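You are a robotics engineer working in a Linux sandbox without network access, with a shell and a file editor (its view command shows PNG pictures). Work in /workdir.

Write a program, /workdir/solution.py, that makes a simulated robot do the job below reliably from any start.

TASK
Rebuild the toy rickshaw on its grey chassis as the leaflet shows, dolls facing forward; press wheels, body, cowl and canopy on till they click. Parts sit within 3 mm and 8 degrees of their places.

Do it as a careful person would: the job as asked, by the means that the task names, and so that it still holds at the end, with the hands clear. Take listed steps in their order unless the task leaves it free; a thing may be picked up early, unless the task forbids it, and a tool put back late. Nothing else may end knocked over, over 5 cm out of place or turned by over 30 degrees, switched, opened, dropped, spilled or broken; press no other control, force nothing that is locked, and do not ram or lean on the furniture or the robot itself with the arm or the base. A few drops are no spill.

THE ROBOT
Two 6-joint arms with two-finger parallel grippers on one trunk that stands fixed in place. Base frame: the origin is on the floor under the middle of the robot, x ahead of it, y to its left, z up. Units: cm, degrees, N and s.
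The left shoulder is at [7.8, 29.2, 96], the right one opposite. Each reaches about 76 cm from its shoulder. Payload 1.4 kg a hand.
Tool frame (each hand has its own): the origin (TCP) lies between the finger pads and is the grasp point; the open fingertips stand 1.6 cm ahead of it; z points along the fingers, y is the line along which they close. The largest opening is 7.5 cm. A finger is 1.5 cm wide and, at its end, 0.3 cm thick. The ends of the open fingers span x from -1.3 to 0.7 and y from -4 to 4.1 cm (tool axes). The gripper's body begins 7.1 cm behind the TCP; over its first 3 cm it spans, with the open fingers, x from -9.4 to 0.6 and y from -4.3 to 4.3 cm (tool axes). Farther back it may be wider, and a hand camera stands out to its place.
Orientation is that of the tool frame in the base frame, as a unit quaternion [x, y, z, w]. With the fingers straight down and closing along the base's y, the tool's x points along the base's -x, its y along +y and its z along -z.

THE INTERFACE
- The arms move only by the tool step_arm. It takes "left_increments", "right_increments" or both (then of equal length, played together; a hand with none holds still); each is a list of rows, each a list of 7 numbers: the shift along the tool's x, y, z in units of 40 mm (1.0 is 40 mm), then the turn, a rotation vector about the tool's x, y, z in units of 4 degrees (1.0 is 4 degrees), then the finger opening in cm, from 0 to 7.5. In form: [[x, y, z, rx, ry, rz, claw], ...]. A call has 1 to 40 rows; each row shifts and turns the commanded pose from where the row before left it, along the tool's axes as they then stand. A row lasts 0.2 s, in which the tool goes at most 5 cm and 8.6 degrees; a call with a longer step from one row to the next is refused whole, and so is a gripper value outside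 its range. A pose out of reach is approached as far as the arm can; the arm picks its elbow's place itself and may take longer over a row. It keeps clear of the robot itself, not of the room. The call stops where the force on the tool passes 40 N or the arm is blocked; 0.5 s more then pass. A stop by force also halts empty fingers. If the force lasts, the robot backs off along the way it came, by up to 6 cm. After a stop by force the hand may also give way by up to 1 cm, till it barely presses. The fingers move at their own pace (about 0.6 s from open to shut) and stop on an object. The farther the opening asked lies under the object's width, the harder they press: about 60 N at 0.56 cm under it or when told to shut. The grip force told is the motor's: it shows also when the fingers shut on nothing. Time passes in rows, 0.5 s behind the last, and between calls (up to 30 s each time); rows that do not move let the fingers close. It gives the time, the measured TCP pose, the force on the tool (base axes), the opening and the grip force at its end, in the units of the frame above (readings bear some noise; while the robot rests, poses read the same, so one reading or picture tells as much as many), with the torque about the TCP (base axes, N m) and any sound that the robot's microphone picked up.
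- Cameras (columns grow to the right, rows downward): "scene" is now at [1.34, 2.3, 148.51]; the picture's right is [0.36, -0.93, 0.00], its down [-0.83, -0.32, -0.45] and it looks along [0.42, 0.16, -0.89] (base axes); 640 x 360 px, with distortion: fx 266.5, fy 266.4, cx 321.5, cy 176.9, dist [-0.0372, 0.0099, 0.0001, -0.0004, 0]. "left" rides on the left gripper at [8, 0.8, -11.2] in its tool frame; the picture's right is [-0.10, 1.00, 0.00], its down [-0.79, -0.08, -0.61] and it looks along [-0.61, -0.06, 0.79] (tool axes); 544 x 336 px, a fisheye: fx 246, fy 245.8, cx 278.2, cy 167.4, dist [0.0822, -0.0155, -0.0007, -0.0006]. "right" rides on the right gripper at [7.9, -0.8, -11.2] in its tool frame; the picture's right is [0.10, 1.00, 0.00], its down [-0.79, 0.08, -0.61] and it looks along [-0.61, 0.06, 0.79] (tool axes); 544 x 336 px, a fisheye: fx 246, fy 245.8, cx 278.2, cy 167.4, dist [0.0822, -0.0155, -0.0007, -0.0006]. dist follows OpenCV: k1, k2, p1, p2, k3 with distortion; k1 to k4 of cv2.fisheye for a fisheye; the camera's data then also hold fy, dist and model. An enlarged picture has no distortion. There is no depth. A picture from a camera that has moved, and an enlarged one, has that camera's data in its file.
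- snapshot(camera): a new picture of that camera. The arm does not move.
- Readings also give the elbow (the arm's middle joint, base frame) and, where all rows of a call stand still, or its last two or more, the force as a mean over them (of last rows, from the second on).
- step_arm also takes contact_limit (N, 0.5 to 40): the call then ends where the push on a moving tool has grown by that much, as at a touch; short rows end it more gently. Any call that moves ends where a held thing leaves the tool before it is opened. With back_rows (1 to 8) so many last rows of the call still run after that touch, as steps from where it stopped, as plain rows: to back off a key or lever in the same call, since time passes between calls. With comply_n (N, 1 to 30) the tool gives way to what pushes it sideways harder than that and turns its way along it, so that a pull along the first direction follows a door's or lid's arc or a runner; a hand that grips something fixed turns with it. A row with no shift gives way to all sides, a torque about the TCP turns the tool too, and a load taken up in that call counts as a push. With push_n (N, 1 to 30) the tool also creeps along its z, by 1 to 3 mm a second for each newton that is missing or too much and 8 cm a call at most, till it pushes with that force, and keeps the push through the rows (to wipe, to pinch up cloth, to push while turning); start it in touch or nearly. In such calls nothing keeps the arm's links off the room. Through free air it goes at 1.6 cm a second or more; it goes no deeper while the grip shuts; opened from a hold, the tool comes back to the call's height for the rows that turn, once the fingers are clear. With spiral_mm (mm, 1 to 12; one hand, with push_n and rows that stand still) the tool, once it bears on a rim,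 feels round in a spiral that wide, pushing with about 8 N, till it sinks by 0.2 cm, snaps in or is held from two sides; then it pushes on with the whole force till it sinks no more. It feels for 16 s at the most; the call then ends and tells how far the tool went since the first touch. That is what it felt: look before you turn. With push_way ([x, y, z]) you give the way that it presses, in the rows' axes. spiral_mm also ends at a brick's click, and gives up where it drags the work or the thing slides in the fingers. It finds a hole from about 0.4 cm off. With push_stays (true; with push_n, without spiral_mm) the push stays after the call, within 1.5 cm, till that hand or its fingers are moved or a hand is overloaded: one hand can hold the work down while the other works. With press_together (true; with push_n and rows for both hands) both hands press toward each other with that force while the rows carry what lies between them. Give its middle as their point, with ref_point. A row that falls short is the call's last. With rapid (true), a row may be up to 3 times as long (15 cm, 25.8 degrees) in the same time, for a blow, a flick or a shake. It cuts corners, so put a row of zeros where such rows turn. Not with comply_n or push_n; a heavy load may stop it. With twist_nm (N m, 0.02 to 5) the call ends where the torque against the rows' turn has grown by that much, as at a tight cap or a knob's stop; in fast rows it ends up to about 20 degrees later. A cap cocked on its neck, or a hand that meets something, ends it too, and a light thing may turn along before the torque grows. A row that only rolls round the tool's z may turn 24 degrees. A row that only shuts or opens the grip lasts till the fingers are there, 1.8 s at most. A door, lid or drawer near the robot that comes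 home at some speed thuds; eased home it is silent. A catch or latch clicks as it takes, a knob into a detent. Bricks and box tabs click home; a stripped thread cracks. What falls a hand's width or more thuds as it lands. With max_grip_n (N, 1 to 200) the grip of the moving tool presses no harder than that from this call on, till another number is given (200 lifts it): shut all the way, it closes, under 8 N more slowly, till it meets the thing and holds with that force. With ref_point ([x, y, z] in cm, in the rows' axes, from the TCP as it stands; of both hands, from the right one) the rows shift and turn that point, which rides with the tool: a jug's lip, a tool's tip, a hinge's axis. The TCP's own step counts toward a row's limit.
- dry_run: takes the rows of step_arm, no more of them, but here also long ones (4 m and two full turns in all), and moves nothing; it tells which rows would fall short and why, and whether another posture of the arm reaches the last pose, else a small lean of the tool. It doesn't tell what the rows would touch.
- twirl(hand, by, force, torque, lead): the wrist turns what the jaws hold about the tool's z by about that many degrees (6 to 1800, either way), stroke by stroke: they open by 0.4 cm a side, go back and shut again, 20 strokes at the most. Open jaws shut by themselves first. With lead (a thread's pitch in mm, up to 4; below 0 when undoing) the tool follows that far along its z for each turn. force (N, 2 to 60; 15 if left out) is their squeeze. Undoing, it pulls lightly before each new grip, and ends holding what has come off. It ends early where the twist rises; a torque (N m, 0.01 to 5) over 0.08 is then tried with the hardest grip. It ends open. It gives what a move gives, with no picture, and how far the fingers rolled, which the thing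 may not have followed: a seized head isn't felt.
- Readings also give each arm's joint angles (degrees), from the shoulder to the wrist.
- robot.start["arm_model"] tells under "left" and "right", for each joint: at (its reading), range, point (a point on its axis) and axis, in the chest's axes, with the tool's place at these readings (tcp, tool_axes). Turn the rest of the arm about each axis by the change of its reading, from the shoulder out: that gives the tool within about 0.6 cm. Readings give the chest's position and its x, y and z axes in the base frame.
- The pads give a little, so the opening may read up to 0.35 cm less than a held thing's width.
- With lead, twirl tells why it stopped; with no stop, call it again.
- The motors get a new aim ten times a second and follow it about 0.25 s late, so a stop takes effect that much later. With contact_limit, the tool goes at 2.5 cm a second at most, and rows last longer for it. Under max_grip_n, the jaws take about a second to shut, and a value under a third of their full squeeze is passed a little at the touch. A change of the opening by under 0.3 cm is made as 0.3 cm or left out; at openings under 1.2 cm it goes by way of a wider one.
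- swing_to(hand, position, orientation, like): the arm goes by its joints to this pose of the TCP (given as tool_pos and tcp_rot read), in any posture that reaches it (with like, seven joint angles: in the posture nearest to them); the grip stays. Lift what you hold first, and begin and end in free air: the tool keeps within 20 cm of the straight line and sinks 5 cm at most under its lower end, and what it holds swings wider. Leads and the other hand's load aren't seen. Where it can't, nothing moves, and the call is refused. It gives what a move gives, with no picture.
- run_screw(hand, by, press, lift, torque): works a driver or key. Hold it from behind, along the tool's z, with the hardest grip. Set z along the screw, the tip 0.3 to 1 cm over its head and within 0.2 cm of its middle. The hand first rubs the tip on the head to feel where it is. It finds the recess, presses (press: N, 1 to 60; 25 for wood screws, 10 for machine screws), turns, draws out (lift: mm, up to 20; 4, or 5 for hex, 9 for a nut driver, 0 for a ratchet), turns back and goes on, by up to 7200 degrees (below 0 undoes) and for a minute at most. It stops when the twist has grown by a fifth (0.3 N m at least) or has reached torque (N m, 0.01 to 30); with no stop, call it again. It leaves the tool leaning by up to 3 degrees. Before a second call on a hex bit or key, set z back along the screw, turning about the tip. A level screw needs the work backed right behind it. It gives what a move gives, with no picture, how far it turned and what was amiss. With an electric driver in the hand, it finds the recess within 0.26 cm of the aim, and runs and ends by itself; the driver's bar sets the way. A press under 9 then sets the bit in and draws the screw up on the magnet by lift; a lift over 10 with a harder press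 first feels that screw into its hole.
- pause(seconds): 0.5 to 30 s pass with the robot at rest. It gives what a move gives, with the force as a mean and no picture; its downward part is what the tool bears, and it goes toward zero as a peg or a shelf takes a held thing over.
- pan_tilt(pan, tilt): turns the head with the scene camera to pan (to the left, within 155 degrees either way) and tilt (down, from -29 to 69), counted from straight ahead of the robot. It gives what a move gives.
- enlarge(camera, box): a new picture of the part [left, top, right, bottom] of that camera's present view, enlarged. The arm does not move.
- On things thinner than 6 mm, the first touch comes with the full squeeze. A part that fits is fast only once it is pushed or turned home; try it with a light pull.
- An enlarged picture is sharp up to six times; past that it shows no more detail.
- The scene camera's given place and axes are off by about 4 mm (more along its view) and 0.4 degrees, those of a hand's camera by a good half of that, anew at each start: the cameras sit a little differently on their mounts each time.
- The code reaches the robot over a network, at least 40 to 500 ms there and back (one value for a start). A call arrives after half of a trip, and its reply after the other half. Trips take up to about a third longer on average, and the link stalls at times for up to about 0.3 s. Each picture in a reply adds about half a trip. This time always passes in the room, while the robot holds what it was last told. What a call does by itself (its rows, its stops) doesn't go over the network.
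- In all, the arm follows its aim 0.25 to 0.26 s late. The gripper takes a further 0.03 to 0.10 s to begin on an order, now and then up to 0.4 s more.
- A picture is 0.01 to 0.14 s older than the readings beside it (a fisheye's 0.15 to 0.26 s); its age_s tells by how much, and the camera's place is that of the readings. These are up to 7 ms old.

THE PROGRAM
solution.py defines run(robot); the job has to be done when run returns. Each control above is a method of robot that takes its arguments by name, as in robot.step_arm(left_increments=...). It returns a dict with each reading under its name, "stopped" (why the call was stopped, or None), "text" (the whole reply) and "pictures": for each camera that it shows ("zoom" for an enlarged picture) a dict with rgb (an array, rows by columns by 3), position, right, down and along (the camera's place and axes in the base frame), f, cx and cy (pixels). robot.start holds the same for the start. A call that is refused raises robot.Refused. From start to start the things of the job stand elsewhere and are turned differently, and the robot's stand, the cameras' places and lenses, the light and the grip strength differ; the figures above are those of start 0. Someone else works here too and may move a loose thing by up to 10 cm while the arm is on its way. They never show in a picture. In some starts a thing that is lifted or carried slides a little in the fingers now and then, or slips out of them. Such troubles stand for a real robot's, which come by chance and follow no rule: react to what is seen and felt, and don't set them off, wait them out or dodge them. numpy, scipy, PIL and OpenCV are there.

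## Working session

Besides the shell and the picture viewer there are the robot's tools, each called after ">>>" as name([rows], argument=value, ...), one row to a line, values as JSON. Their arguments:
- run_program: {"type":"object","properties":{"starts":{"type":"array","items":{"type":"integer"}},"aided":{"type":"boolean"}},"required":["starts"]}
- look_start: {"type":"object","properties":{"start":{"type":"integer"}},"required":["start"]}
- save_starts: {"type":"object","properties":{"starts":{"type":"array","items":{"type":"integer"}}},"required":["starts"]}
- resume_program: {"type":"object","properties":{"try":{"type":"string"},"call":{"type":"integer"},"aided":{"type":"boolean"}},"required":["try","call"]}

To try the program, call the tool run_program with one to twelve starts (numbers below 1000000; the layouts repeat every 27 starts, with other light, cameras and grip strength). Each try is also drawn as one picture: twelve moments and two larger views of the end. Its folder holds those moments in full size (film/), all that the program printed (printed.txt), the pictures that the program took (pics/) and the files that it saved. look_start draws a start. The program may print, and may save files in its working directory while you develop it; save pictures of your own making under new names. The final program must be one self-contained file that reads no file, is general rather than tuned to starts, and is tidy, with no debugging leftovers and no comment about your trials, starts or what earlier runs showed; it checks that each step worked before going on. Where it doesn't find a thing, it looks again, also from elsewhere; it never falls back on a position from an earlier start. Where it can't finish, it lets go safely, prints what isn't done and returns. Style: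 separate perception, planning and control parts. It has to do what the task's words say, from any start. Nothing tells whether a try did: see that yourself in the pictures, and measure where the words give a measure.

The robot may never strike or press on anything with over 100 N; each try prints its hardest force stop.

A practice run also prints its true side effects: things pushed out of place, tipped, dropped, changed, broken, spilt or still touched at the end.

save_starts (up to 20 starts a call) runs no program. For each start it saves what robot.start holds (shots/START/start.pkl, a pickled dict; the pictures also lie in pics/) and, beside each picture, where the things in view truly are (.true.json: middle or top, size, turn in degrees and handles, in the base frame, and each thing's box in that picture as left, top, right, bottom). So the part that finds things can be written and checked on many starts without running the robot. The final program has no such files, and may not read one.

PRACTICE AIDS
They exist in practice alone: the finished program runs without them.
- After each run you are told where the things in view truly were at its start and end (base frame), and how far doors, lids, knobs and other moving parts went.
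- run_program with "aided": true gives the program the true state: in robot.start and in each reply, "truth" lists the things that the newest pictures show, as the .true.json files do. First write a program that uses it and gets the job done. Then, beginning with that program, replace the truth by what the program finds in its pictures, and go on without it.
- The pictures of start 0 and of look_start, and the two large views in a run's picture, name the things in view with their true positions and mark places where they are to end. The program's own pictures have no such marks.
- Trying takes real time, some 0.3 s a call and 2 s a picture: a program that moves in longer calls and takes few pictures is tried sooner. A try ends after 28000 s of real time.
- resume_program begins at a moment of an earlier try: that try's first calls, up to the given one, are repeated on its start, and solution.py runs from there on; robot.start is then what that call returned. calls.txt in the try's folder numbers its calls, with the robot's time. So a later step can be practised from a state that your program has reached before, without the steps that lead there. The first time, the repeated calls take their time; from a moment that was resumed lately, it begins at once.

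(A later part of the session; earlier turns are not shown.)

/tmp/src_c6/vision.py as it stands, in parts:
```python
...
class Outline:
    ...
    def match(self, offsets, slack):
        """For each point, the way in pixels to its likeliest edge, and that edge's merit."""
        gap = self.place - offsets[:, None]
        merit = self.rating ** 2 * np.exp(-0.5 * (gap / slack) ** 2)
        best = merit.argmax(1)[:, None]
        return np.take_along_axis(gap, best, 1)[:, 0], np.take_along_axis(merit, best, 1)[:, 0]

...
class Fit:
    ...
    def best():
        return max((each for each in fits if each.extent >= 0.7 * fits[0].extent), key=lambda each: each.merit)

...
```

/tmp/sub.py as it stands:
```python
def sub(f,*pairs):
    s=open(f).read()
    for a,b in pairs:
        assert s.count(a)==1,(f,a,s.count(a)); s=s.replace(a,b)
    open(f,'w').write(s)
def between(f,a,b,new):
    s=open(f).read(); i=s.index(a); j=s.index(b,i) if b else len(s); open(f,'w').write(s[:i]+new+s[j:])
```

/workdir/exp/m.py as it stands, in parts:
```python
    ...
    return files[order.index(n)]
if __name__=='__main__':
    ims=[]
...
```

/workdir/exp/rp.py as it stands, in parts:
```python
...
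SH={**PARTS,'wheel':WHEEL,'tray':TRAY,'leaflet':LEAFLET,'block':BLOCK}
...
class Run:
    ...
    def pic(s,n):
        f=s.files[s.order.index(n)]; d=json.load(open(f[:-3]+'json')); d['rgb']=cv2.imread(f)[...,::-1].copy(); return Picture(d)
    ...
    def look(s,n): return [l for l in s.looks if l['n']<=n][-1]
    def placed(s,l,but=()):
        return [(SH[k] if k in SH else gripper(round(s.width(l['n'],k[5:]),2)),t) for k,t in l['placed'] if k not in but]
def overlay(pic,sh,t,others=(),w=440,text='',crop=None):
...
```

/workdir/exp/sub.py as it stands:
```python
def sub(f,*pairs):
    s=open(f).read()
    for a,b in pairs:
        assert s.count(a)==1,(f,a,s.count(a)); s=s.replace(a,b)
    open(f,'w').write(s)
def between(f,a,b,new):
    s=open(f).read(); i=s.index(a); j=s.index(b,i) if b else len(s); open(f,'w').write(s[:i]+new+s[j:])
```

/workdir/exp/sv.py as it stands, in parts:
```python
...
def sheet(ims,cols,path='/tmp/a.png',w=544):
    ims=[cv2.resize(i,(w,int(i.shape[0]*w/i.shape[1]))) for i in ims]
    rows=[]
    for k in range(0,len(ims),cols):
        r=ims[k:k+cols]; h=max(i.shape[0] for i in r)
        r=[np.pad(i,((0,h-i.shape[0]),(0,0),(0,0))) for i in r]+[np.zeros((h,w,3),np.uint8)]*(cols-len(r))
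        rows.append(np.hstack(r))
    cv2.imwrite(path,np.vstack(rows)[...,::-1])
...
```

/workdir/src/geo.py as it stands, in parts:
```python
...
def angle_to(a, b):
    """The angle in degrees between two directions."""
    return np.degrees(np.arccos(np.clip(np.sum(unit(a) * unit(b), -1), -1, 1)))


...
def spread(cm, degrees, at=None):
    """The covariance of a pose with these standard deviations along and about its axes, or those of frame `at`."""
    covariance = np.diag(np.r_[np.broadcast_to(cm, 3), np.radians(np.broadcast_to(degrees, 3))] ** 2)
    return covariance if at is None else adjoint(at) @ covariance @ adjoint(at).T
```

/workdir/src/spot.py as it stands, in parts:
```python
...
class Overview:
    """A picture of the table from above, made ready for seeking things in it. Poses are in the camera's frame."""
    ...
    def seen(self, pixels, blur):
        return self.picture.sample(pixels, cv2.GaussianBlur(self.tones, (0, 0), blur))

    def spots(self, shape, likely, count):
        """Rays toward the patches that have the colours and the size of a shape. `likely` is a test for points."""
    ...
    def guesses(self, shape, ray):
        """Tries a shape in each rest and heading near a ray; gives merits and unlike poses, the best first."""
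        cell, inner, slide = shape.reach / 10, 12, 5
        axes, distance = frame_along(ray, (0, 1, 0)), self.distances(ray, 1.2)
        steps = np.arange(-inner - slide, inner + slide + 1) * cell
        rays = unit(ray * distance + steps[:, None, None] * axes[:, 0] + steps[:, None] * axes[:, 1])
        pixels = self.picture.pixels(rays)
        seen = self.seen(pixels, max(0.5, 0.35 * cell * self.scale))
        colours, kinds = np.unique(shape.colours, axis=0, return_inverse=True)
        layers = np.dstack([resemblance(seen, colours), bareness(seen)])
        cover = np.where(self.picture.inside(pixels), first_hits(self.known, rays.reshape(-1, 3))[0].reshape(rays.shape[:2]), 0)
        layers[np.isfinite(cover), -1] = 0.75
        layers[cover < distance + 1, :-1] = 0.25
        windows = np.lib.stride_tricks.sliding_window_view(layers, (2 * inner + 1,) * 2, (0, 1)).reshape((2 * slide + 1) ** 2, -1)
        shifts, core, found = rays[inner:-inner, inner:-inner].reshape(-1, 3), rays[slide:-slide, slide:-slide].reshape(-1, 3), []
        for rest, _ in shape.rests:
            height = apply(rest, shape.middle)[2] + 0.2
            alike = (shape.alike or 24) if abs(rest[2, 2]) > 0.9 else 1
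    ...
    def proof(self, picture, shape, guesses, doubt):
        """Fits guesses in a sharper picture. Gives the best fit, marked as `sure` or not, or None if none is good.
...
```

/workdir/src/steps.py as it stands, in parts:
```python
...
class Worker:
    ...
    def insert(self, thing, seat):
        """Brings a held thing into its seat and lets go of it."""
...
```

```bash
cd /workdir; sed -n 260,481p src/plan.py; cat exp/harness.py
```

```text
    def _visits(self, places):
        return np.hstack([visit_costs(hand, self.thing.shape, self.grasps, places) for hand in self.hands])

    def _crowded(self, place, costs):
        return np.concatenate([room.crowding(part, place @ self.grasps.pose, self.grasps.width)
                               for room, part in zip(self.rooms, costs.reshape(len(self.hands), -1))])

    def _add_places(self):
        for rest, steadiness in self.thing.shape.rests:
            places, costs = free_places(self.rig, self.thing, rest @ inv(self.spin)) if steadiness >= 8 else ([], [])
            if len(places):
                self.places, self.visits = np.r_[self.places, places], np.r_[self.visits, self._visits(places)]
                self.place_costs = np.r_[self.place_costs, costs + self.PUT + penalty(steadiness, 18, 8) / 2]

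    def _add_passes(self):
        if len(self.hands) == 2:
            firm = np.flatnonzero(self.grasps.cost < 3.5)
            self.handy = np.union1d(np.random.default_rng(0).permutation(firm)[:500], [self.count - 1])
            along = self.grasps.pose[self.handy, :3, 2]
            self.passes = np.where(along @ along.T < 0.3, self.PASS, np.inf)

    def _cheapest(self):
        """The cost, the states, and between them the places (-1 for a handover) of the best way, as far as known."""
        costs, trail, best, everyone = self.start, [], (np.inf, [], []), np.arange(len(self.start))
        for _ in range(4):
            states, vias = [int(np.argmin(costs + self.end_costs))], []
            if (costs + self.end_costs)[states[0]] < best[0]:
                cost = (costs + self.end_costs)[states[0]]
                for before, via in trail[::-1]:
                    states, vias = [int(before[states[0]]), *states], [int(via[states[0]]), *vias]
                best = cost, states, vias
            if not len(self.places) or costs.min() + self.PUT >= best[0]:
                break
            putting = self.visits + costs
            taking = self.visits + (putting.min(1) + self.place_costs)[:, None]
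            via = taking.argmin(0)
            before, reached = putting.argmin(1)[via], taking[via, everyone]
            for giver in range(2 if len(self.handy) else 0):
                givers, takers = self.handy + giver * self.count, self.handy + (1 - giver) * self.count
                passing = self.passes + costs[givers, None]
                better = passing.min(0) < reached[takers]
                takers = takers[better]
                reached[takers], before[takers], via[takers] = passing.min(0)[better], givers[passing.argmin(0)[better]], -1
            costs = reached + self.grip_costs
            trail.append((before, via))
        return best

    def _confirm(self, states, vias):
        """Looks closer at the first leg that was only thought to be free; tells whether all of them were known."""
        for giver, taker, via in zip(states, states[1:], vias):
            if via >= 0:
                if via not in self.checked:
                    self.checked.add(via)
                    self.visits[via] = self._crowded(self.places[via], self.visits[via])
                    return False
                continue
            pair = np.searchsorted(self.handy, [giver % self.count, taker % self.count])
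            for grasp in pair:
                if (grasp,) not in self.checked:
                    self.checked.add((grasp,))
                    open_ = np.flatnonzero(np.isfinite(self.passes[grasp]))
                    poses, widths, _ = (column[self.handy] for column in self.grasps)
                    gaps = gripper(round(widths[grasp] + 0.4, 1)).gap(poses[grasp], hand_spheres(poses[open_], widths[open_] + 0.5))
                    self.passes[grasp, open_] = self.passes[open_, grasp] = self.PASS + 2 * penalty(gaps, 0.9, 0.15)
                    return False
            if self._meeting(giver, taker) is None:
                self.passes[tuple(pair)] = np.inf
                return False
        return True

    def _meeting(self, *states):
        middle = pose(self.thing.shape.middle)
        sides = [(step.hand, inv(middle) @ step.grasp, step.width + SPARE) for step in (self._step(None, s) for s in states)]
        found = meeting(self.rig, *sides, 180, self.thing.shape.reach)
        return None if found is None else found[1] @ inv(middle)


def meeting(rig, first, second, slant, reach):
    """A place over the table where two hands can work on one thing, and its cost. Each side is a hand, its tool's
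    pose in the frame that is sought, and its opening. That frame's z slants by so many degrees at most."""
    random, count = np.random.default_rng(0), 12000
    turns = turn("z", random.uniform(0, 360, count))
    turns = turns @ turn("x", np.degrees(np.arccos(random.uniform(np.cos(np.radians(slant)), 1, count))))
    turns = turns @ turn("z", random.uniform(0, 360, count))
    offsets = random.uniform((-4, -10, 3), (12, 10, 24), (count, 3))
    frames = pose(rig.site[:3, 3] + offsets) @ turns
    costs = offsets[:, 2] / 4 + norm(offsets[:, :2]) / 8 + 2 * (angle_to(frames[:, :3, 2], UP) / slant) ** 2
    for hand, tool, _ in (first, second):
        frames, costs = frames[np.isfinite(costs)], costs[np.isfinite(costs)]
        costs = costs + 2 * penalty(np.min([hand.solve(frames @ tool @ shift(z=z))[1] for z in (0, -4)], 0), 25, 7)
    order = np.argsort(costs)[:min(120, np.isfinite(costs).sum())]
    ball = np.array([[0, 0, 0, reach]])
    for batch in (order[start:start + 15] for start in range(0, len(order), 15)):
        gaps = [Room(hand, alone=True).gaps(frames[batch] @ tool, width, moved(inv(tool), ball)) for hand, tool, width in (first, second)]
        for index in batch[np.min(gaps, 0) > 1.8]:
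            arms = [arm_spheres(hand, frames[index] @ tool, hand.solve(frames[index] @ tool)[0], width)
                    for hand, tool, width in (first, second)]
            if min(gap_between(a[a[:, 3] > 1.4], b) for a, b in (arms, arms[::-1])) > 0.8:
                return costs[index], frames[index]
    return None


SIGHTS = np.array([turn("z", azimuth) @ turn("y", 90 + dip) for dip in (12, 24, 36, 50, 65, 85)
                   for azimuth in range(0, 360, 15 if dip < 60 else 40)])


def viewpoints(hand, point, wish, distances, room):
    """Free poses of the tool from which its camera sees a point past the fingers, the best first.
    `wish(directions)` tells what each direction of sight costs; the later distances cost more."""
    sights, axes = SIGHTS[:, :3, 2], (SIGHTS @ (turn("z", np.arange(0, 360, 24)) @ turn("y", 21))[:, None])[..., :3, :3]
    tools = pose(point - np.multiply.outer(distances, sights)[:, None] - axes @ hand.camera.local[:3, 3], axes)
    joints, leeway = hand.solve(tools)
    costs = wish(sights) + penalty(leeway, 15, 3) + np.abs(joints - hand.joints) @ [1, 1, 0.7, 0.5, 0.5, 0.3] / 80
    costs += penalty(tools[..., 0, 3] - hand.chain.base[0], 20, 10)
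    costs, tools = (costs + 1.2 * np.arange(len(distances))[:, None, None]).ravel(), tools.reshape(-1, 4, 4)
    order = np.argsort(costs)[:min(1500, np.isfinite(costs).sum())]
    for batch in (order[start:start + 40] for start in range(0, len(order), 40)):
        yield from tools[batch[room.gaps(tools[batch], hand.width, room.load) > 1.7]]


def hidden(points, sights, placed):
    """For each direction of sight, the share of some points that shapes at their poses would hide."""
    lines = points[:, None] - np.multiply.outer(np.arange(1.0, 14, 0.7), sights).transpose(1, 0, 2)[:, None]
    lines = np.concatenate([lines, np.full_like(lines[..., :1], 0.2)], -1)
    return np.mean(np.min([np.ones(lines.shape[:2]), *(shape.gap(t, lines, 0.1) for shape, t in placed)], 0) < 0, 1)


def likeliest_aim(misses):
    """By how much a seat most likely lies beside where it is seen, given the places at which a part has missed it."""
    spots = np.stack(np.meshgrid(*[np.linspace(-0.4, 0.4, 33)] * 2), -1).reshape(-1, 2)
    hits = np.exp(-(cdist(spots, np.vstack([spots, *misses])) / 0.13) ** 2)
    odds = np.exp(-0.5 * (norm(spots) / 0.15) ** 2) * np.prod(1 - 0.85 * hits[:, len(spots):], 1)
    return spots[np.argmax(odds @ hits[:, :len(spots)])]


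GROUND = np.stack(np.meshgrid(np.arange(14.0, 100), np.arange(-65.0, 95), indexing="ij"), -1)


def on_ground(chart, points):
    """Looks points up in a chart that has a value for each point of the ground."""
    cells = np.clip(np.rint(points[..., :2] - GROUND[0, 0]).astype(int), 0, np.array(chart.shape) - 1)
    return chart[cells[..., 0], cells[..., 1]]


def free_room(rig, ignore):
    """Charts of how far the table's edge or the nearest thing is, and of where a tray is."""
    points, room, on_tray = np.dstack([GROUND, np.full(rig.ground.shape, rig.level)]), rig.ground, np.zeros(rig.ground.shape, bool)
    for thing in rig.things:
        if thing.found and not thing.holder and thing not in ignore:
            if thing.shape.reach < 15:
                gaps = cKDTree(apply(thing.pose, thing.shape.skin[:, :3])[:, :2]).query(GROUND)[0] - 0.5
            else:
                beyond = np.abs(apply(inv(thing.pose), points)[..., :2]) - thing.shape.high[:2]
                gaps = norm(np.maximum(beyond, 0))
                if thing.shape is TRAY:
                    on_tray |= gaps == 0
                    gaps = np.maximum(gaps, -beyond.max(-1) - 0.8)
            room = np.minimum(room, gaps)
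    return room, on_tray


def distances_out(rig, points):
    """How far points lie from each arm's base, along the table."""
    return np.array([norm((points - hand.chain.base)[..., :2]) for hand in rig.hands])


def free_frames(rig, thing, size, trays):
    """Level frames on the table or a tray, by spot and heading, and the room about a footprint of this half size."""
    room, on_tray = free_room(rig, thing.members)
    spots = GROUND[(room > size.min() + 1) & (trays | ~on_tray)]
    spots = np.column_stack([spots, rig.level + TRAY_FLOOR * on_ground(on_tray, spots)])
    spots = spots[distances_out(rig, spots).min(0) < 56]
    frames = pose(spots)[:, None] @ turn("z", np.arange(0, 360, 20))
    footprint = np.stack(np.meshgrid(*(np.linspace(-s, s, int(s / 1.3) + 2) for s in size), 0), -1).reshape(-1, 3)
    return frames, on_ground(room, apply(frames, footprint)).min(-1)


def free_places(rig, thing, rest):
    """Where a thing can be laid in a rest, and the costs: for each heading, a place for both hands and one for each."""
    frames, room = free_frames(rig, thing, np.abs(apply(rest, thing.shape.corners)[:, :2]).max(0), True)
    stretch = np.maximum(np.abs(distances_out(rig, frames[..., :3, 3]) - 40) - 4, 0) / 3
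    costs = penalty(room, 5, 1.2) + norm((frames - rig.site)[..., :3, 3]) / 30
    best = np.zeros(costs.shape, bool)
    for each in (*stretch, stretch.max(0)) if len(frames) else ():
        best[(costs + each).argmin(0), np.arange(costs.shape[1])] = True
    best &= np.isfinite(costs)
    return frames[best] @ rest, costs[best]


def sites(rig, chassis):
    """Level poses on the bare table for the middle of the vehicle, some for each heading, and their costs."""
    frames, room = free_frames(rig, chassis, np.array([8.2, 3.7]), False)
    distances = distances_out(rig, frames[..., :3, 3])
    costs = 2 * penalty(room, 7, 1.5) + (np.maximum(distances - 46, 0) + np.maximum(34 - distances, 0)).sum(0) / 2
    best = np.isfinite(costs) & (np.argsort(np.argsort(costs, 0), 0) < 8)
    return frames[best], costs[best]


def lying_odds(rig, lost, ground, placed):
    """How likely it is for each point of the ground that one of some lost things lies there."""
    odds = (0.05 if 0 < len(lost) < 3 else 0.6) * (rig.ground > -2) * (distances_out(rig, ground).min(0) < 58)
    for thing in lost:
        if thing.parent is not None:
            odds += 2 * np.exp(-0.5 * (norm(ground - thing.middle * [1, 1, 0] - rig.level * UP) / 9) ** 2)
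    balls = np.dstack([ground, np.zeros(odds.shape)])[:, :, None]
    for shape, t in placed:
        odds += (shape is TRAY) * np.all(np.abs(apply(inv(t), ground)[..., :2]) < TRAY.high[:2] + 5, -1)
    for shape, t in placed:
        odds *= shape.gap(t, balls) > 0
    return odds


def bounds(rig, points, brinks):
    """From points that are known to be over the table, and its front edge if that was seen: a chart of how far inside
    its edge each point of the ground is at least, and fences before what may stand beside and behind."""
    frame = max(brinks, key=lambda brink: -apply(inv(brink), points.mean(0))[0], default=np.eye(4))
    low, high = (function(apply(inv(frame), points)[:, :2], 0) for function in (np.min, np.max))
    low[0] = min(low[0], 2.5) if brinks else low[0]
    ground = (GROUND - frame[:2, 3]) @ frame[:2, :2]
    left, right, back = max(points[:, 1].max() + 9, 58), min(points[:, 1].min() - 9, -58), points[:, 0].max() + 12
    fences = [shift(y=left) @ turn("z", 90), shift(y=right) @ turn("z", -90), shift(back, 0, -68)]
    return np.minimum(ground - low, high - ground).min(-1) + 1.5, [(WALL, rig.table.pose @ fence) for fence in fences]
"""dev only: logging, checkpoints and truth-based stand-ins around the job"""
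import sys,pickle,os,time,re,traceback
os.environ['OMP_NUM_THREADS']='1'; os.environ['OPENBLAS_NUM_THREADS']='1'
sys.path.insert(0,'/workdir/src'); sys.path.insert(0,'/workdir/exp')
import job as J, eyes as E, steps as S, rig as R
from job import *
from fake import inform,layout,NAMES,true_pose
np.set_printoptions(precision=2,suppress=True,linewidth=200)
F={}; NOW={'cap':1e9}
def say(*a):
    if 'log' not in F: F['log']=open('log.txt','a')
    print(*a,file=F['log'],flush=True)
def tw(t): x=pose_twist(t); return np.r_[x[:3],np.degrees(x[3:])]
def start_no(): return int(re.search(r'start(\d+)',os.getcwd())[1])
def N(): return NOW['robot'].n
class Enough(BaseException): pass
class Counting:
    def __init__(s,robot,n=0): s.r=robot; s.start=robot.start; s.n=n; s.Refused=robot.Refused; s.truth=None; NOW['robot']=s
    def __getattr__(s,k):
        if k.startswith('__'): raise AttributeError(k)
        def f(**a):
            if s.n>=NOW['cap']: raise Enough()
            r=getattr(s.r,k)(**a); s.n+=1; s.last=r
            if r.get('pictures'):
                s.truth=r.get('truth'); seen=NOW.setdefault('seen',{})
                for t in s.truth or []:
                    for key in [q for q in seen if q[0]==t['name'] and ('wheel' not in q[0] or norm(np.subtract(q[1],t['centre']))<2)]: del seen[key]
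                    seen[t['name'],tuple(t['centre'])]=t
            with open('raw.pkl','ab') as g: pickle.dump((s.n,k,a,{x:v for x,v in r.items() if x not in('pictures','truth','arm_model')}),g)
            if 'out of reach' in r.get('text',''): say('   SHORT',s.n,r['text'][r['text'].index('out of reach'):][:200].split('\n')[0])
            if r.get('stopped'): say('   STOP',s.n,r['stopped'][:150])
            if k=='pause': say('   PAUSE',s.n)
            if r.get('heard'): say('   SOUND',s.n,r['heard'])
            return r
        return f
def truth_of(th):
    T=[t for t in NOW['robot'].truth or [] if NAMES.get(t['name'])==th.name]
    return min(T,key=lambda t:norm(t['centre']-th.middle)) if T else None
def name_of(rig,th): return getattr(th,'name',None) or 'tool_'+[h.side for h in rig.hands if h.tool is th][0]
def wrapm(cls,k,before=None,after=None):
    g=getattr(cls,k)
    def f(self,*a,**kw):
        if before: before(self,*a,**kw)
        r=g(self,*a,**kw)
        if after: after(self,r,*a,**kw)
        return r
    setattr(cls,k,f)
def note(rig,hand,things):
    v=inv(hand.camera.pose)
    d=dict(n=N(),side=hand.side,camera=hand.camera.pose,things=[rig.scenery.index(t) for t in things if t in rig.scenery],placed=[(name_of(rig,t),v@t.pose) for t in rig.scenery],widths={h.side:h.width for h in rig.hands},merged=list(NOW['job'].merged),truth=NOW['robot'].truth,guess=NOW.pop('guess',None))
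    with open('views.pkl','ab') as f: pickle.dump(d,f)
def instrument():
    fit0=Eyes.fit
    def fit(self,*a,**k): r=fit0(self,*a,**k); NOW.setdefault('fits',[]).append(r); return r
    Eyes.fit=fit
    take0=Eyes.take_in
    def take_in(self,picture,hand,th,*a,**k):
        NOW['fits']=[]; m=pose(th.shape.middle); before=inv(hand.camera.pose)@th.pose@m
        NOW.setdefault('guess',{})[name_of(self.rig,th)]=(before@inv(m),self.rig.belief.doubt(hand.camera,th))
        r=take0(self,picture,hand,th,*a,**k); fs=NOW['fits']
        say(f'    see {N()} {hand.side[0]} {name_of(self.rig,th)}','' if r else 'hidden' if r is None else 'MISSED','ag',*[f'{f.agreement:.2f}' for f in fs],f'ext {fs[0].extent:.0f} sur {fs[0].surprise:.1f}' if fs else '',tw(inv(before)@inv(hand.camera.pose)@th.pose@m))
        return r
    Eyes.take_in=take_in
    wrapm(Eyes,'measure',after=lambda s,r,hand,things,*a,**k:note(s.rig,hand,things))
    for k in('take','put','hand_over'):
        wrapm(Worker,k,before=lambda s,th,st,k=k:say(' ',k,N(),th.name,st.hand.side,'w',round(st.width,2),'at',apply(st.grasp,(0,0,1.52)),'z',st.grasp[:3,2],'x',st.grasp[:3,0],'' if st.place is None else st.place[:3,3]))
    wrapm(Hand,'grip',after=lambda h,r,w,**k:say('    grip',N(),h.side,round(w,2),'->',h.width,h.rig.reply[h.side+'_gripper_force'],h.force))
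    wrapm(Worker,'view',after=lambda s,r,h,*a,**k:say('    view',N(),h.side,r,h.camera.pose[:3,3]))
    wrapm(Hand,'creep',after=lambda h,r,goal,*a,**k:r or say('    BLOCKED',N(),h.side,tw(inv(goal)@h.tool.pose),h.force))
    def pushing(s,th,seat,*a): NOW['push']=(th,seat,th.holder.force); say('    push',N(),th.name,'off',tw(inv(seat.pose)@th.pose))
    wrapm(Worker,'push_home',before=pushing,after=lambda s,r,th,seat,*a:(NOW.pop('push'),say('    pushed',N(),r)))
    def drove(rig,r,*a,**k):
        if 'push' in NOW:
            th,seat,f0=NOW['push']
            if th.holder: say('      ',N(),tw(inv(seat.pose)@th.pose),'F',(th.holder.force-f0)@seat.pose[:3,:3])
    wrapm(Rig,'drive',after=drove)
    wrapm(Job,'merge',before=lambda s,th,seat:s.merged.append((th.name,seat.local)))
    def settled(s,th,seat):
        a,b=truth_of(th),truth_of(s.chassis); say('  SEATED',N(),th.name,'seen',tw(inv(seat.pose)@th.pose),'truth',a and (a['centre'],a['yaw'],a['tilt']),b and (b['centre'],b['yaw'],b['tilt']),
          'rel',apply(inv(true_pose(b,CHASSIS)),true_pose(a,th.shape)[:3,3]) if a and b and b['tilt']<3 else '')
    wrapm(Job,'merge',before=settled)
    cs=Job.check_seat
    def check_seat(s,th,seat,*a):
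        try: cs(s,th,seat,*a)
        finally: settled(s,th,seat)
    Job.check_seat=check_seat
    def attempt(s,label,*a): save(s,label.replace(' ','_'))
    wrapm(Job,'attempt',before=attempt)
    import scout as C
    wrapm(C.Finder,'__init__',after=lambda s,r,eyes,hand,p:(say('  LOOK',N(),hand.side,p,'cpu',round(time.process_time())),NOW.update(finder=s,look=(N(),NOW['robot'].truth))))
    wrapm(C.Finder,'go_through',after=lambda s,r:say('   lost',*[t.name for t in s.rig.things if not t.found],'level',round(s.rig.level,2)) or keep(s))
    def keep(s):
        v=inv(s.hand.camera.pose)
        with open('looks.pkl','ab') as f: pickle.dump(dict(n=NOW['look'][0],truth=NOW['look'][1],camera=s.hand.camera.pose,table=v@s.rig.table.pose,placed=[(name_of(s.rig,t),v@t.pose) for t in s.rig.scenery]),f)
    wrapm(C.Finder,'enter',after=lambda s,r,th,*a:say('    FOUND',N(),th.name,th.middle,'z',th.pose[:3,2]))
    wrapm(C.Finder,'recognise',before=lambda s,th,*a:NOW.update(sought=th.name))
    wrapm(C.Overview,'traces',after=lambda s,r,sh,*a:say('    trace','tray' if sh is TRAY else 'leaflet',*[f'{m:.2f}' for m,_ in r]))
    import spot as P
    bf=P.best_fit
    def best_fit(*a): r=bf(*a); NOW['proofs'].append(r); return r
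    P.best_fit=best_fit
    wrapm(C.Overview,'proof',before=lambda *a:NOW.update(proofs=[]),after=lambda s,r,pic,sh,g,*a:say('    proof',N(),NOW['sought'],('OK' if r.sure else 'UNSURE') if r else 'no',*[f'{100*m:.0f}/{100*f.agreement:.0f}' for (m,_),f in zip(g,NOW['proofs'])],f"ext {NOW['proofs'][0].extent/sh.reach:.1f}",hit(g[0][1],sh,pic)))
    def hit(t,sh,pic):
        p=apply(NOW['finder'].hand.camera.pose@t,sh.middle)
        return 'TRUE' if any(NAMES.get(x['name'])==NOW['sought'] and norm(p-x['centre'])<3.5 for x in NOW.get('seen',{}).values()) else p.round()
    wrapm(C.Scout,'search',after=lambda s,r,*a:compare(s.rig))
    wrapm(C.Scout,'face',after=lambda s,r,*a:compare(s.rig))
    bd=C.bounds
    def bounds(rig,points,brinks): say('  BRINKS',*[f'{apply(b,(0,10-b[1,3],0))[0]:.1f}/{heading(b[:3,0]):.1f}' for b in brinks]); return bd(rig,points,brinks)
    C.bounds=bounds
    J.print=lambda *a:say('PRINT',N(),*a)
def compare(rig):
    pairs=[]
    for th in rig.things:
        T=[t for t in NOW.get('seen',{}).values() if NAMES.get(t['name'])==th.name or th.name in('tray','leaflet') and th.name in t['name']]
        if th.found and T and not th.holder: pairs.append((th,min(T,key=lambda t:norm(t['centre']-th.middle))))
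    good=[(apply(th.pose,PARTS.get(th.name,th.shape).middle),np.array(t['centre'])) for th,t in pairs if th.shape.pinches]
    if len(good)<3: return
    a,b=np.array(good).transpose(1,0,2); w=np.ones(len(a))
    for _ in range(8):
        ca,cb=np.average(a,0,w),np.average(b,0,w); ang=np.angle(np.sum(w*((b-cb)@[1,1j,0])*np.conj((a-ca)@[1,1j,0])),deg=True); M=pose(cb)@turn('z',ang)@pose(-ca); w=1/(.1+norm(apply(M,a)-b))**2
    out=[]
    for th,t in pairs:
        P=M@th.pose; e=apply(P,PARTS.get(th.name,th.shape).middle)-t['centre']; y=wrap(heading(P[:3,0])-t['yaw']-90*(th.name=='leaflet'),360/(th.shape.alike or 360000)); tl=angle_to(P[:3,2],UP)-t['tilt']
        if t['tilt']>60: y=0
        if th.name=='leaflet': e[2]=0
        if norm(e)>.45 or abs(y)>2.5 or abs(tl)>2: out.append(f'{th.name} {e.round(1)} y{y:.0f} t{tl:.0f};')
    say('  COMPARE',N(),'map',(cb-ca).round(1),round(ang,1),*out,'LOST',*[t.name for t in rig.things if not t.found])
def survey_only(robot):
    import cv2; cv2.setNumThreads(1)
    instrument(); job=NOW['job']=Job(Counting(robot)); job.merged=[]
    try:
        job.look_around(); save(job,'surveyed')
        for n in('driver','passenger'): job.scout.face(job.parts[n])
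    except Exception: say(traceback.format_exc())
    say('END',N(),job.rig.reply['clock'],round(time.process_time()))
def save(job,tag):
    r=job.rig.robot; job.rig.robot=None; job.n=r.n; reply=job.rig.reply; job.rig.reply={k:v for k,v in reply.items() if k!='pictures'}
    pickle.dump(job,open(f'state_{r.n}.pkl','wb')); job.rig.robot=r; job.rig.reply=reply; say('CHECKPOINT',tag,'call',r.n,'clock',reply['clock'],'cpu',round(time.process_time()))
def shape_of(name,merged=()):
    sh={**PARTS,'wheel':WHEEL,'white':TRAY,'cream':TRAY,'tray':TRAY,'leaflet':LEAFLET,'block':BLOCK}[name]
    if name=='chassis':
        for n,local in merged: sh=sh.joined(shape_of(n),local)
    return sh
def restore(robot,path):
    job=pickle.load(open(path,'rb')); job.rig.robot=Counting(robot,job.n); NOW['job']=job
    job.rig.__dict__.setdefault('fences',[])
    for h in job.rig.hands: h.tool.__dict__.setdefault('lag',0.)
    for t in job.rig.things: t.shape=shape_of(t.name,job.merged)
    return job
def cheat():
    def survey(self):
        inform(NOW['job'],layout(start_no()%27))
    def find(self,th):
        rig=self.rig; W=NOW['job'].worker
        for h in sorted(rig.hands,key=lambda h:h.load is not None):
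            W.view(h,th.middle*[1,1,0]+rig.level*UP,lambda s:3*(1+s[:,2]),(30,36)); h.picture(); t=truth_of(th)
            if t:
                say('  CHEAT find',t); th.place(rig.table,inv(rig.table.pose)@true_pose(t,PARTS.get(th.name,WHEEL)),spread(.3,4)); th.found=True; return
        raise Trouble('not found')
    Scout.survey,Scout.find=survey,find
def main(robot,aided=False,state=None,cap=900):
    NOW['cap']=cap
    import cv2; cv2.setNumThreads(1)
    instrument()
    if aided: cheat()
    if state: job=restore(robot,state)
    else: job=NOW['job']=Job(Counting(robot)); job.merged=[]
    try: job.run()
    except Enough: say('PRINT',N(),'ENOUGH')
    except Exception: say(traceback.format_exc()); raise
    say('END',N(),job.rig.reply['clock'],round(time.process_time()))
def raws(run):
    out={}
    with open(run+'/raw.pkl','rb') as f:
        while True:
            try: n,k,a,r=pickle.load(f); out[n]=(k,a,r)
            except EOFError: return out
```

```bash
cd /workdir; cat exp/rp.py; cat /tmp/t3.py; grep -n "handlebar" runs/036_start6/log.txt | head -30; sed -n 275,290p src/vision.py; sed -n 1,12p src/spot.py
```

```text
"""dev: replay of recognitions from a survey run"""
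import sys,glob,json,os; sys.path.insert(0,'/workdir/exp')
from sv import *
import harness
from spot import *
from job import PARTS
from parts import *
from fake import NAMES,true_pose
cv2.setNumThreads(1)
SH={**PARTS,'wheel':WHEEL,'tray':TRAY,'leaflet':LEAFLET,'block':BLOCK}
def stream(p):
    out=[]
    with open(p,'rb') as f:
        while True:
            try: out.append(pickle.load(f))
            except EOFError: return out
class Run:
    def __init__(s,run):
        s.d='/workdir/runs/'+run.replace('_','_start'); s.R=harness.raws(s.d); s.order=[k for k in sorted(s.R) if s.R[k][0] in('enlarge','snapshot')]
        f=[f for f in sorted(glob.glob(s.d+'/pics/*.png'),key=lambda f:int(f.split('/')[-1].split('_')[0])) if not f.split('/')[-1].startswith('000')]
        s.files=f[len(f)-len(s.order):]; s.looks=stream(s.d+'/looks.pkl')
    def pic(s,n):
        f=s.files[s.order.index(n)]; d=json.load(open(f[:-3]+'json')); d['rgb']=cv2.imread(f)[...,::-1].copy(); return Picture(d)
    def width(s,n,side): return next((s.R[k][2][side+'_width'] for k in range(n,0,-1) if side+'_width' in s.R.get(k,(0,0,{}))[2]),7.5)
    def look(s,n): return [l for l in s.looks if l['n']<=n][-1]
    def placed(s,l,but=()):
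        return [(SH[k] if k in SH else gripper(round(s.width(l['n'],k[5:]),2)),t) for k,t in l['placed'] if k not in but]
def overlay(pic,sh,t,others=(),w=440,text='',crop=None):
    o=Outline(pic,sh,t,others)
    if len(o)<6: o=Outline(pic,sh,t); text+=' hidden'
    if len(o)<6: return np.zeros((w,w,3),np.uint8)
    o.search(4); gap=o.place; slack=np.maximum(1.2,0.04*o.scale)[:,None]
    f=np.max(np.minimum(o.rating/CLEAR_EDGE,1)*(np.abs(gap)<slack),1)
    c=pic.pixels(apply(t,sh.middle)); r=crop or 1.25*sh.reach*np.median(o.scale); k=w/(2*r)
    M=np.array([[k,0,w/2-k*c[0]],[0,k,w/2-k*c[1]]]); im=cv2.warpAffine(pic.rgb,M,(w,w),flags=cv2.INTER_CUBIC)
    for p,g in zip(o.pixel,f): cv2.circle(im,tuple(np.rint((M@[*p,1])*16).astype(int).tolist()),20,(int(255*(1-g)),int(255*g),0),-1,cv2.LINE_AA,4)
    cv2.putText(im,text,(3,16),0,.5,(0,0,255),1); return im
import sys; sys.path.insert(0,'/workdir/exp')
from rp import *
import spot as P
ims=[]; bf=best_fit
for a in sys.argv[2:]:
    r,n=a.split(':'); n=int(n); R=Run(r); l=R.look(n); name=sys.argv[1]; sh=SH[name]
    ov=Overview(R.pic(l['n']),l['table'],R.placed(l,[name])); pic=R.pic(n); ray=pic.rays(pic.size/2)
    rays=ov.spots(sh,lambda p:p[:,0]>15,8); ray=rays[np.argmax(rays@ray)]
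    fits=[]
    P.best_fit=lambda *a:(fits.append(bf(*a)),fits[-1])[1]
    g=ov.guesses(sh,ray); best=ov.proof(pic,sh,g,spread(.2,.3))
    for (m,t),f in list(zip(g,fits+[None]*9))[:3]:
        ims.append(overlay(pic,sh,t,ov.known,240,f'{a} guess {m:.2f}'))
        ims.append(overlay(pic,sh,f.pose,ov.known,240,f'{f.merit:.2f} c{ov.colouring(sh,f.pose)[0]:.2f} {ov.has_room(sh,f.pose)} {"*"*(f is best)}') if f else ims[-1]*0)
sheet(ims,6,w=240)
23:    proof 16 handlebar no 57/57 46/15 42/1 41/1 41/38 36/3 35/4 ext 3.6 [ 48. -26.  76.]
24:    proof 17 handlebar no 50/59 49/72 48/12 47/12 46/14 46/22 45/10 45/10 ext 4.9 TRUE
25:    proof 18 handlebar no 45/34 44/36 43/15 42/12 ext 5.2 [ 19. -22.  75.]
27:   lost chassis body seat bench handlebar driver passenger wheel wheel wheel wheel tray block level 74.09
44:    proof 31 handlebar no 56/17 49/37 49/35 48/3 ext 4.3 [19. 24. 75.]
45:    proof 32 handlebar no 40/40 36/20 36/37 35/55 ext 3.8 [46. -9. 75.]
46:    proof 33 handlebar no 37/17 35/21 ext 4.6 [35. 25. 75.]
49:   lost body bench handlebar passenger wheel wheel wheel wheel tray level 73.72
70:    proof 46 handlebar no 65/23 54/31 54/27 ext 4.5 [67. -6. 75.]
71:    proof 47 handlebar no 55/44 46/18 45/31 44/19 ext 3.8 [ 66. -10.  75.]
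72:    proof 48 handlebar no 48/30 48/24 45/12 ext 5.1 [20. 27. 75.]
73:   lost body handlebar level 73.85
87:    proof 59 handlebar no 36/53 32/85 29/5 29/11 27/17 26/38 25/20 24/12 ext 4.2 [45. 50. 75.]
88:    proof 60 handlebar no 34/32 27/31 26/3 ext 2.6 [49. 42. 75.]
89:    proof 61 handlebar no 31/25 26/12 24/32 ext 3.4 [38. 45. 75.]
90:   lost handlebar level 73.77
101:    proof 70 handlebar no 55/60 52/18 51/59 50/16 46/10 46/15 46/39 45/21 ext 4.6 TRUE
102:    proof 71 handlebar no 39/0 39/0 39/0 38/0 38/0 38/0 37/0 37/0 ext 3.7 [ 24. -10.  75.]
103:    proof 72 handlebar no 36/56 34/16 33/15 33/28 33/28 25/19 25/19 ext 4.0 [ 46. -10.  75.]
104:   lost handlebar level 73.61
116:    proof 82 handlebar no 44/57 43/19 43/37 43/26 41/30 39/19 35/11 ext 3.7 [40. 20. 75.]
117:    proof 83 handlebar no 43/18 43/22 ext 2.1 [40. 19. 75.]
118:    proof 84 handlebar no 37/29 30/84 28/29 ext 3.7 [46. 51. 75.]
119:   lost handlebar level 73.85
134:    proof 96 handlebar UNSURE 52/64 49/75 48/52 48/53 46/12 44/17 39/7 ext 2.3 [ 58. -30.  75.]
135:    proof 97 handlebar UNSURE 52/55 50/52 49/37 49/74 46/18 41/19 40/14 37/14 ext 2.5 [ 58. -29.  75.]
136:    proof 98 handlebar no 35/10 ext 4.4 [ 46. -14.  75.]
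137:    FOUND 98 handlebar [ 56.53 -30.11  74.4 ] z [ 0.97  0.24 -0.03]
162:    proof 114 handlebar no 42/39 40/48 39/57 37/13 ext 3.7 [ 57. -30.  75.]
206:  COMPARE 141 map [ 0.5 -1.1 -0. ] -1.5 handlebar [-1.1 -4.9  0.5] y0 t0; passenger [0. 0. 0.] y-121 t0; leaflet [ 0.5 -0.3  0. ] y-0 t0; LOST
    fits = [fit(guess, slack)]

    def best():
        return max((each for each in fits if each.extent >= 0.7 * fits[0].extent), key=lambda each: each.merit)

    if fits[0].agreement < 0.9 and doubt > 0.1 and outline.distinct.sum() > 8:
        fits.append(fit(scan(outline, shape, guess, covariance, 2000 if doubt > 0.25 else 600)[0], slack))
    if best().agreement < 0.9 and doubt > 0.03:
        near = best().pose if doubt > 0.3 else guess
        outline = Outline(picture, shape, near, others, 130)
        if len(outline) > 5:
            fits += [fit(near @ twist_pose(twist), 0.1) for twist in alignments(outline, covariance)]
    return best()
import cv2
import numpy as np
from geo import *
from vision import *
from parts import HEAD


def resemblance(seen, colours):
    """How much tones, taken relative to the table's, look like each of some colours lit from above: from 0 to 1."""
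    wanted = 0.75 * (tones(colours) - tones(COLOURS["table"]))
    off, strength, hue = seen[..., None, :] - wanted, norm(wanted[:, 1:]), unit(wanted[:, 1:] + 1e-6)
    paler, beside = np.sum(off[..., 1:] * hue, -1), off[..., 1] * hue[:, 1] - off[..., 2] * hue[:, 0]
```

```bash
cd /workdir; python /tmp/t3.py handlebar 036_6:17 036_6:70 036_6:96 2>&1 | tail -3
```

```text
(no output)
```

View /tmp/a.png

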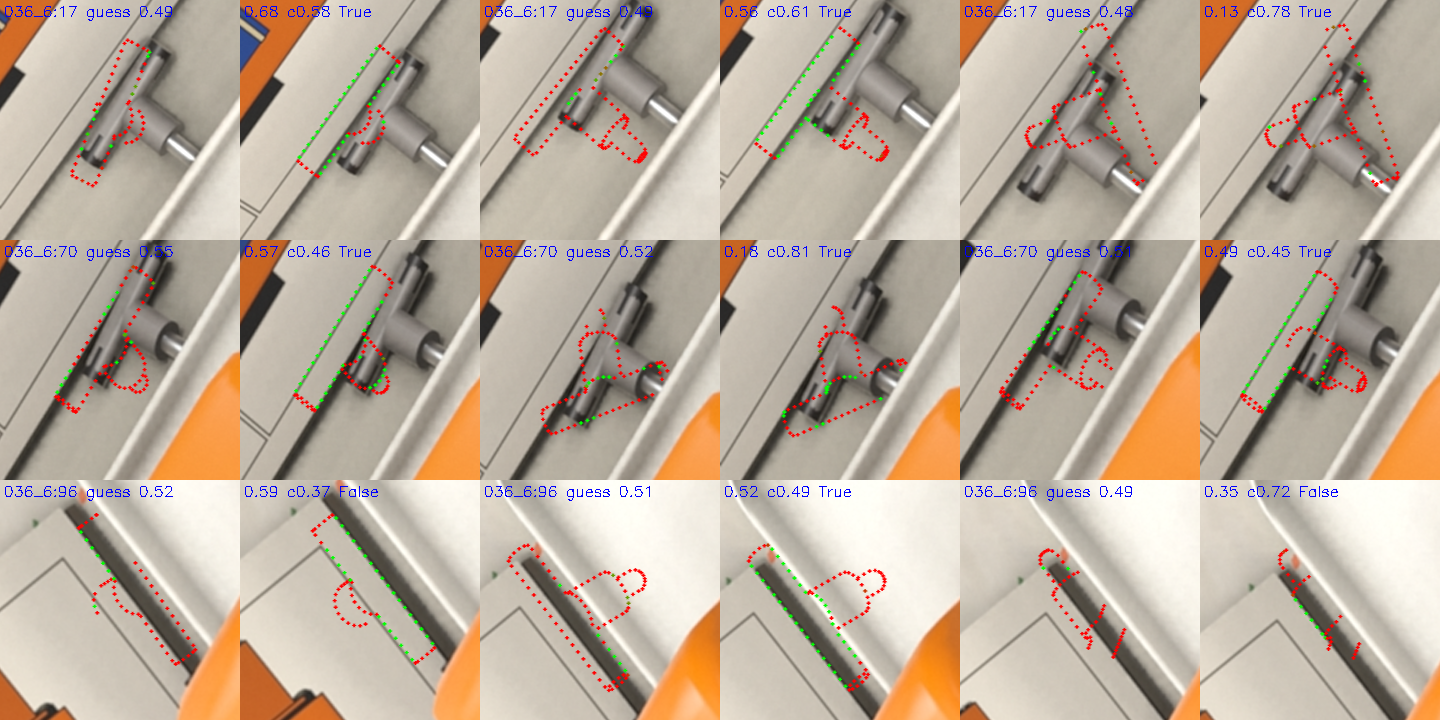

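```bash
cd /workdir; ls runs | tail -22 | tr '\n' ' '; cat > /tmp/t5.py <<'E'
import sys,re,time; sys.path.insert(0,'/workdir/exp')
from rp import *
import spot as P
from multiprocessing import Pool
name=sys.argv[1]; sh=SH[name]
def cases():
    for d in sorted(glob.glob('/workdir/runs/03[56]_start*')):
        r=d.split('/')[-1].replace('start',''); k=0
        for line in open(d+'/log.txt'):
            m=re.match(r'\s+proof (\d+) '+name+' (\w+)',line)
            if m:
                k+=1
                if 'TRUE' in line or m[2]!='no' or k%5==0: yield r,int(m[1]),'TRUE' in line,m[2]
def one(c):
    r,n,true,was=c; R=Run(r); l=R.look(n)
    ov=Overview(R.pic(l['n']),l['table'],R.placed(l,[name])); pic=R.pic(n); ray=pic.rays(pic.size/2)
    rays=ov.spots(sh,lambda p:p[:,0]>15,8)
    if not len(rays) or angle_to(rays,ray).min()>4: return c,None,None,0
    ray=rays[np.argmax(rays@ray)]; t0=time.time()
    g=ov.guesses(sh,ray); best=ov.proof(pic,sh,g,spread(.2,.3))
    im=overlay(pic,sh,best.pose if best else g[0][1],ov.known,150,f'{r}:{n} '+(f'{best.merit:.2f}{"S"*best.sure}' if best else 'no')) if true or best else None
    return c,(g[0][0],best and best.merit,best and best.sure),im,time.time()-t0
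if __name__=='__main__':
    res=Pool(2).map(one,list(cases())); ims=[im for c,r,im,_ in res if im is not None]
    for tr in (True,False):
        s=[r for c,r,*_ in res if c[2]==tr and r]
        print(tr,len(s),'acc',sum(bool(r[1]) for r in s),'sure',sum(bool(r[2]) for r in s),'guess',np.round(np.percentile([r[0] for r in s],[10,50,90]),2),'nospot',sum(c[2]==tr and not r for c,r,*_ in res))
    print('time',np.mean([t for *_,t in res])); sheet(ims,10,w=150)
E
time python /tmp/t5.py handlebar 2>&1 | tail -5
```

```text
033_start12 033_start13 033_start14 033_start15 033_start16 033_start9 034_start0 034_start6 035_start0 035_start1 035_start11 035_start12 035_start14 035_start16 035_start6 035_start7 036_start0 036_start11 036_start12 036_start14 036_start16 036_start6 /tmp/t5.py:10: SyntaxWarning: invalid escape sequence '\w'
  m=re.match(r'\s+proof (\d+) '+name+' (\w+)',line)
True 47 acc 33 sure 14 guess [0.51 0.6  0.65] nospot 3
False 37 acc 1 sure 0 guess [0.36 0.46 0.54] nospot 16
time 0.5632719067693914
real	0m40.715s
user	1m18.645s
sys	0m0.834s
```

View /tmp/a.png

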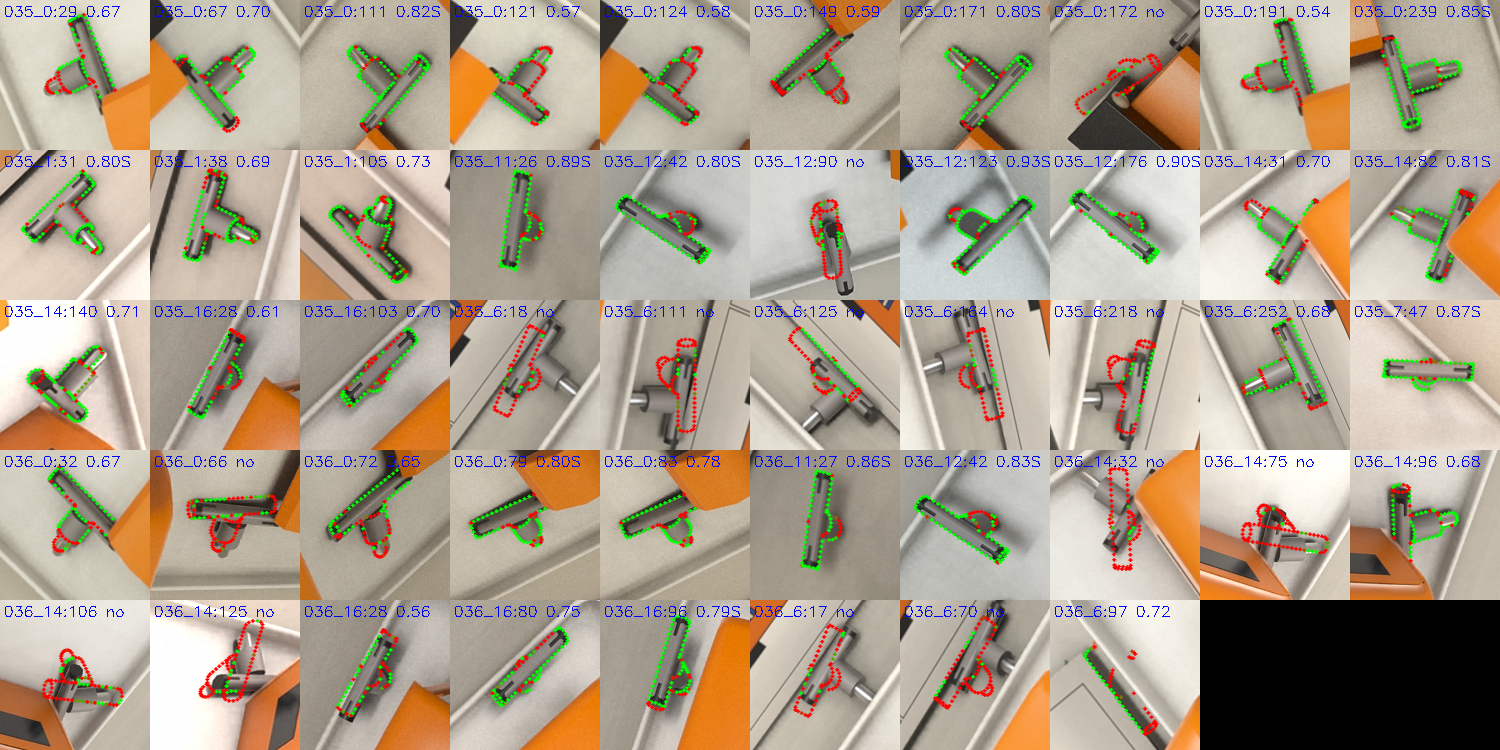

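```bash
cd /workdir; cat > /tmp/e.py <<'E'
exec(open('/tmp/sub.py').read())
sub('src/spot.py',("cell, inner, slide = shape.reach / 10, 12, 5","cell, inner, slide = shape.reach / 10, 12, 5 if shape.reach > 3 else 8"),
("""        colours, kinds = np.unique(shape.colours, axis=0, return_inverse=True)
        layers =""","""        seen[..., 0] -= np.clip(np.percentile(seen[..., 0], 55), -0.3, 0)
        colours, kinds = np.unique(shape.colours, axis=0, return_inverse=True)
        layers ="""))
E
python /tmp/e.py; time python /tmp/t5.py handlebar 2>&1 | tail -3
```

```text
True 47 acc 36 sure 15 guess [0.51 0.6  0.65] nospot 3
False 37 acc 2 sure 0 guess [0.28 0.4  0.52] nospot 16
time 0.6100349241090053
real	0m43.453s
user	1m22.901s
sys	0m0.862s
```

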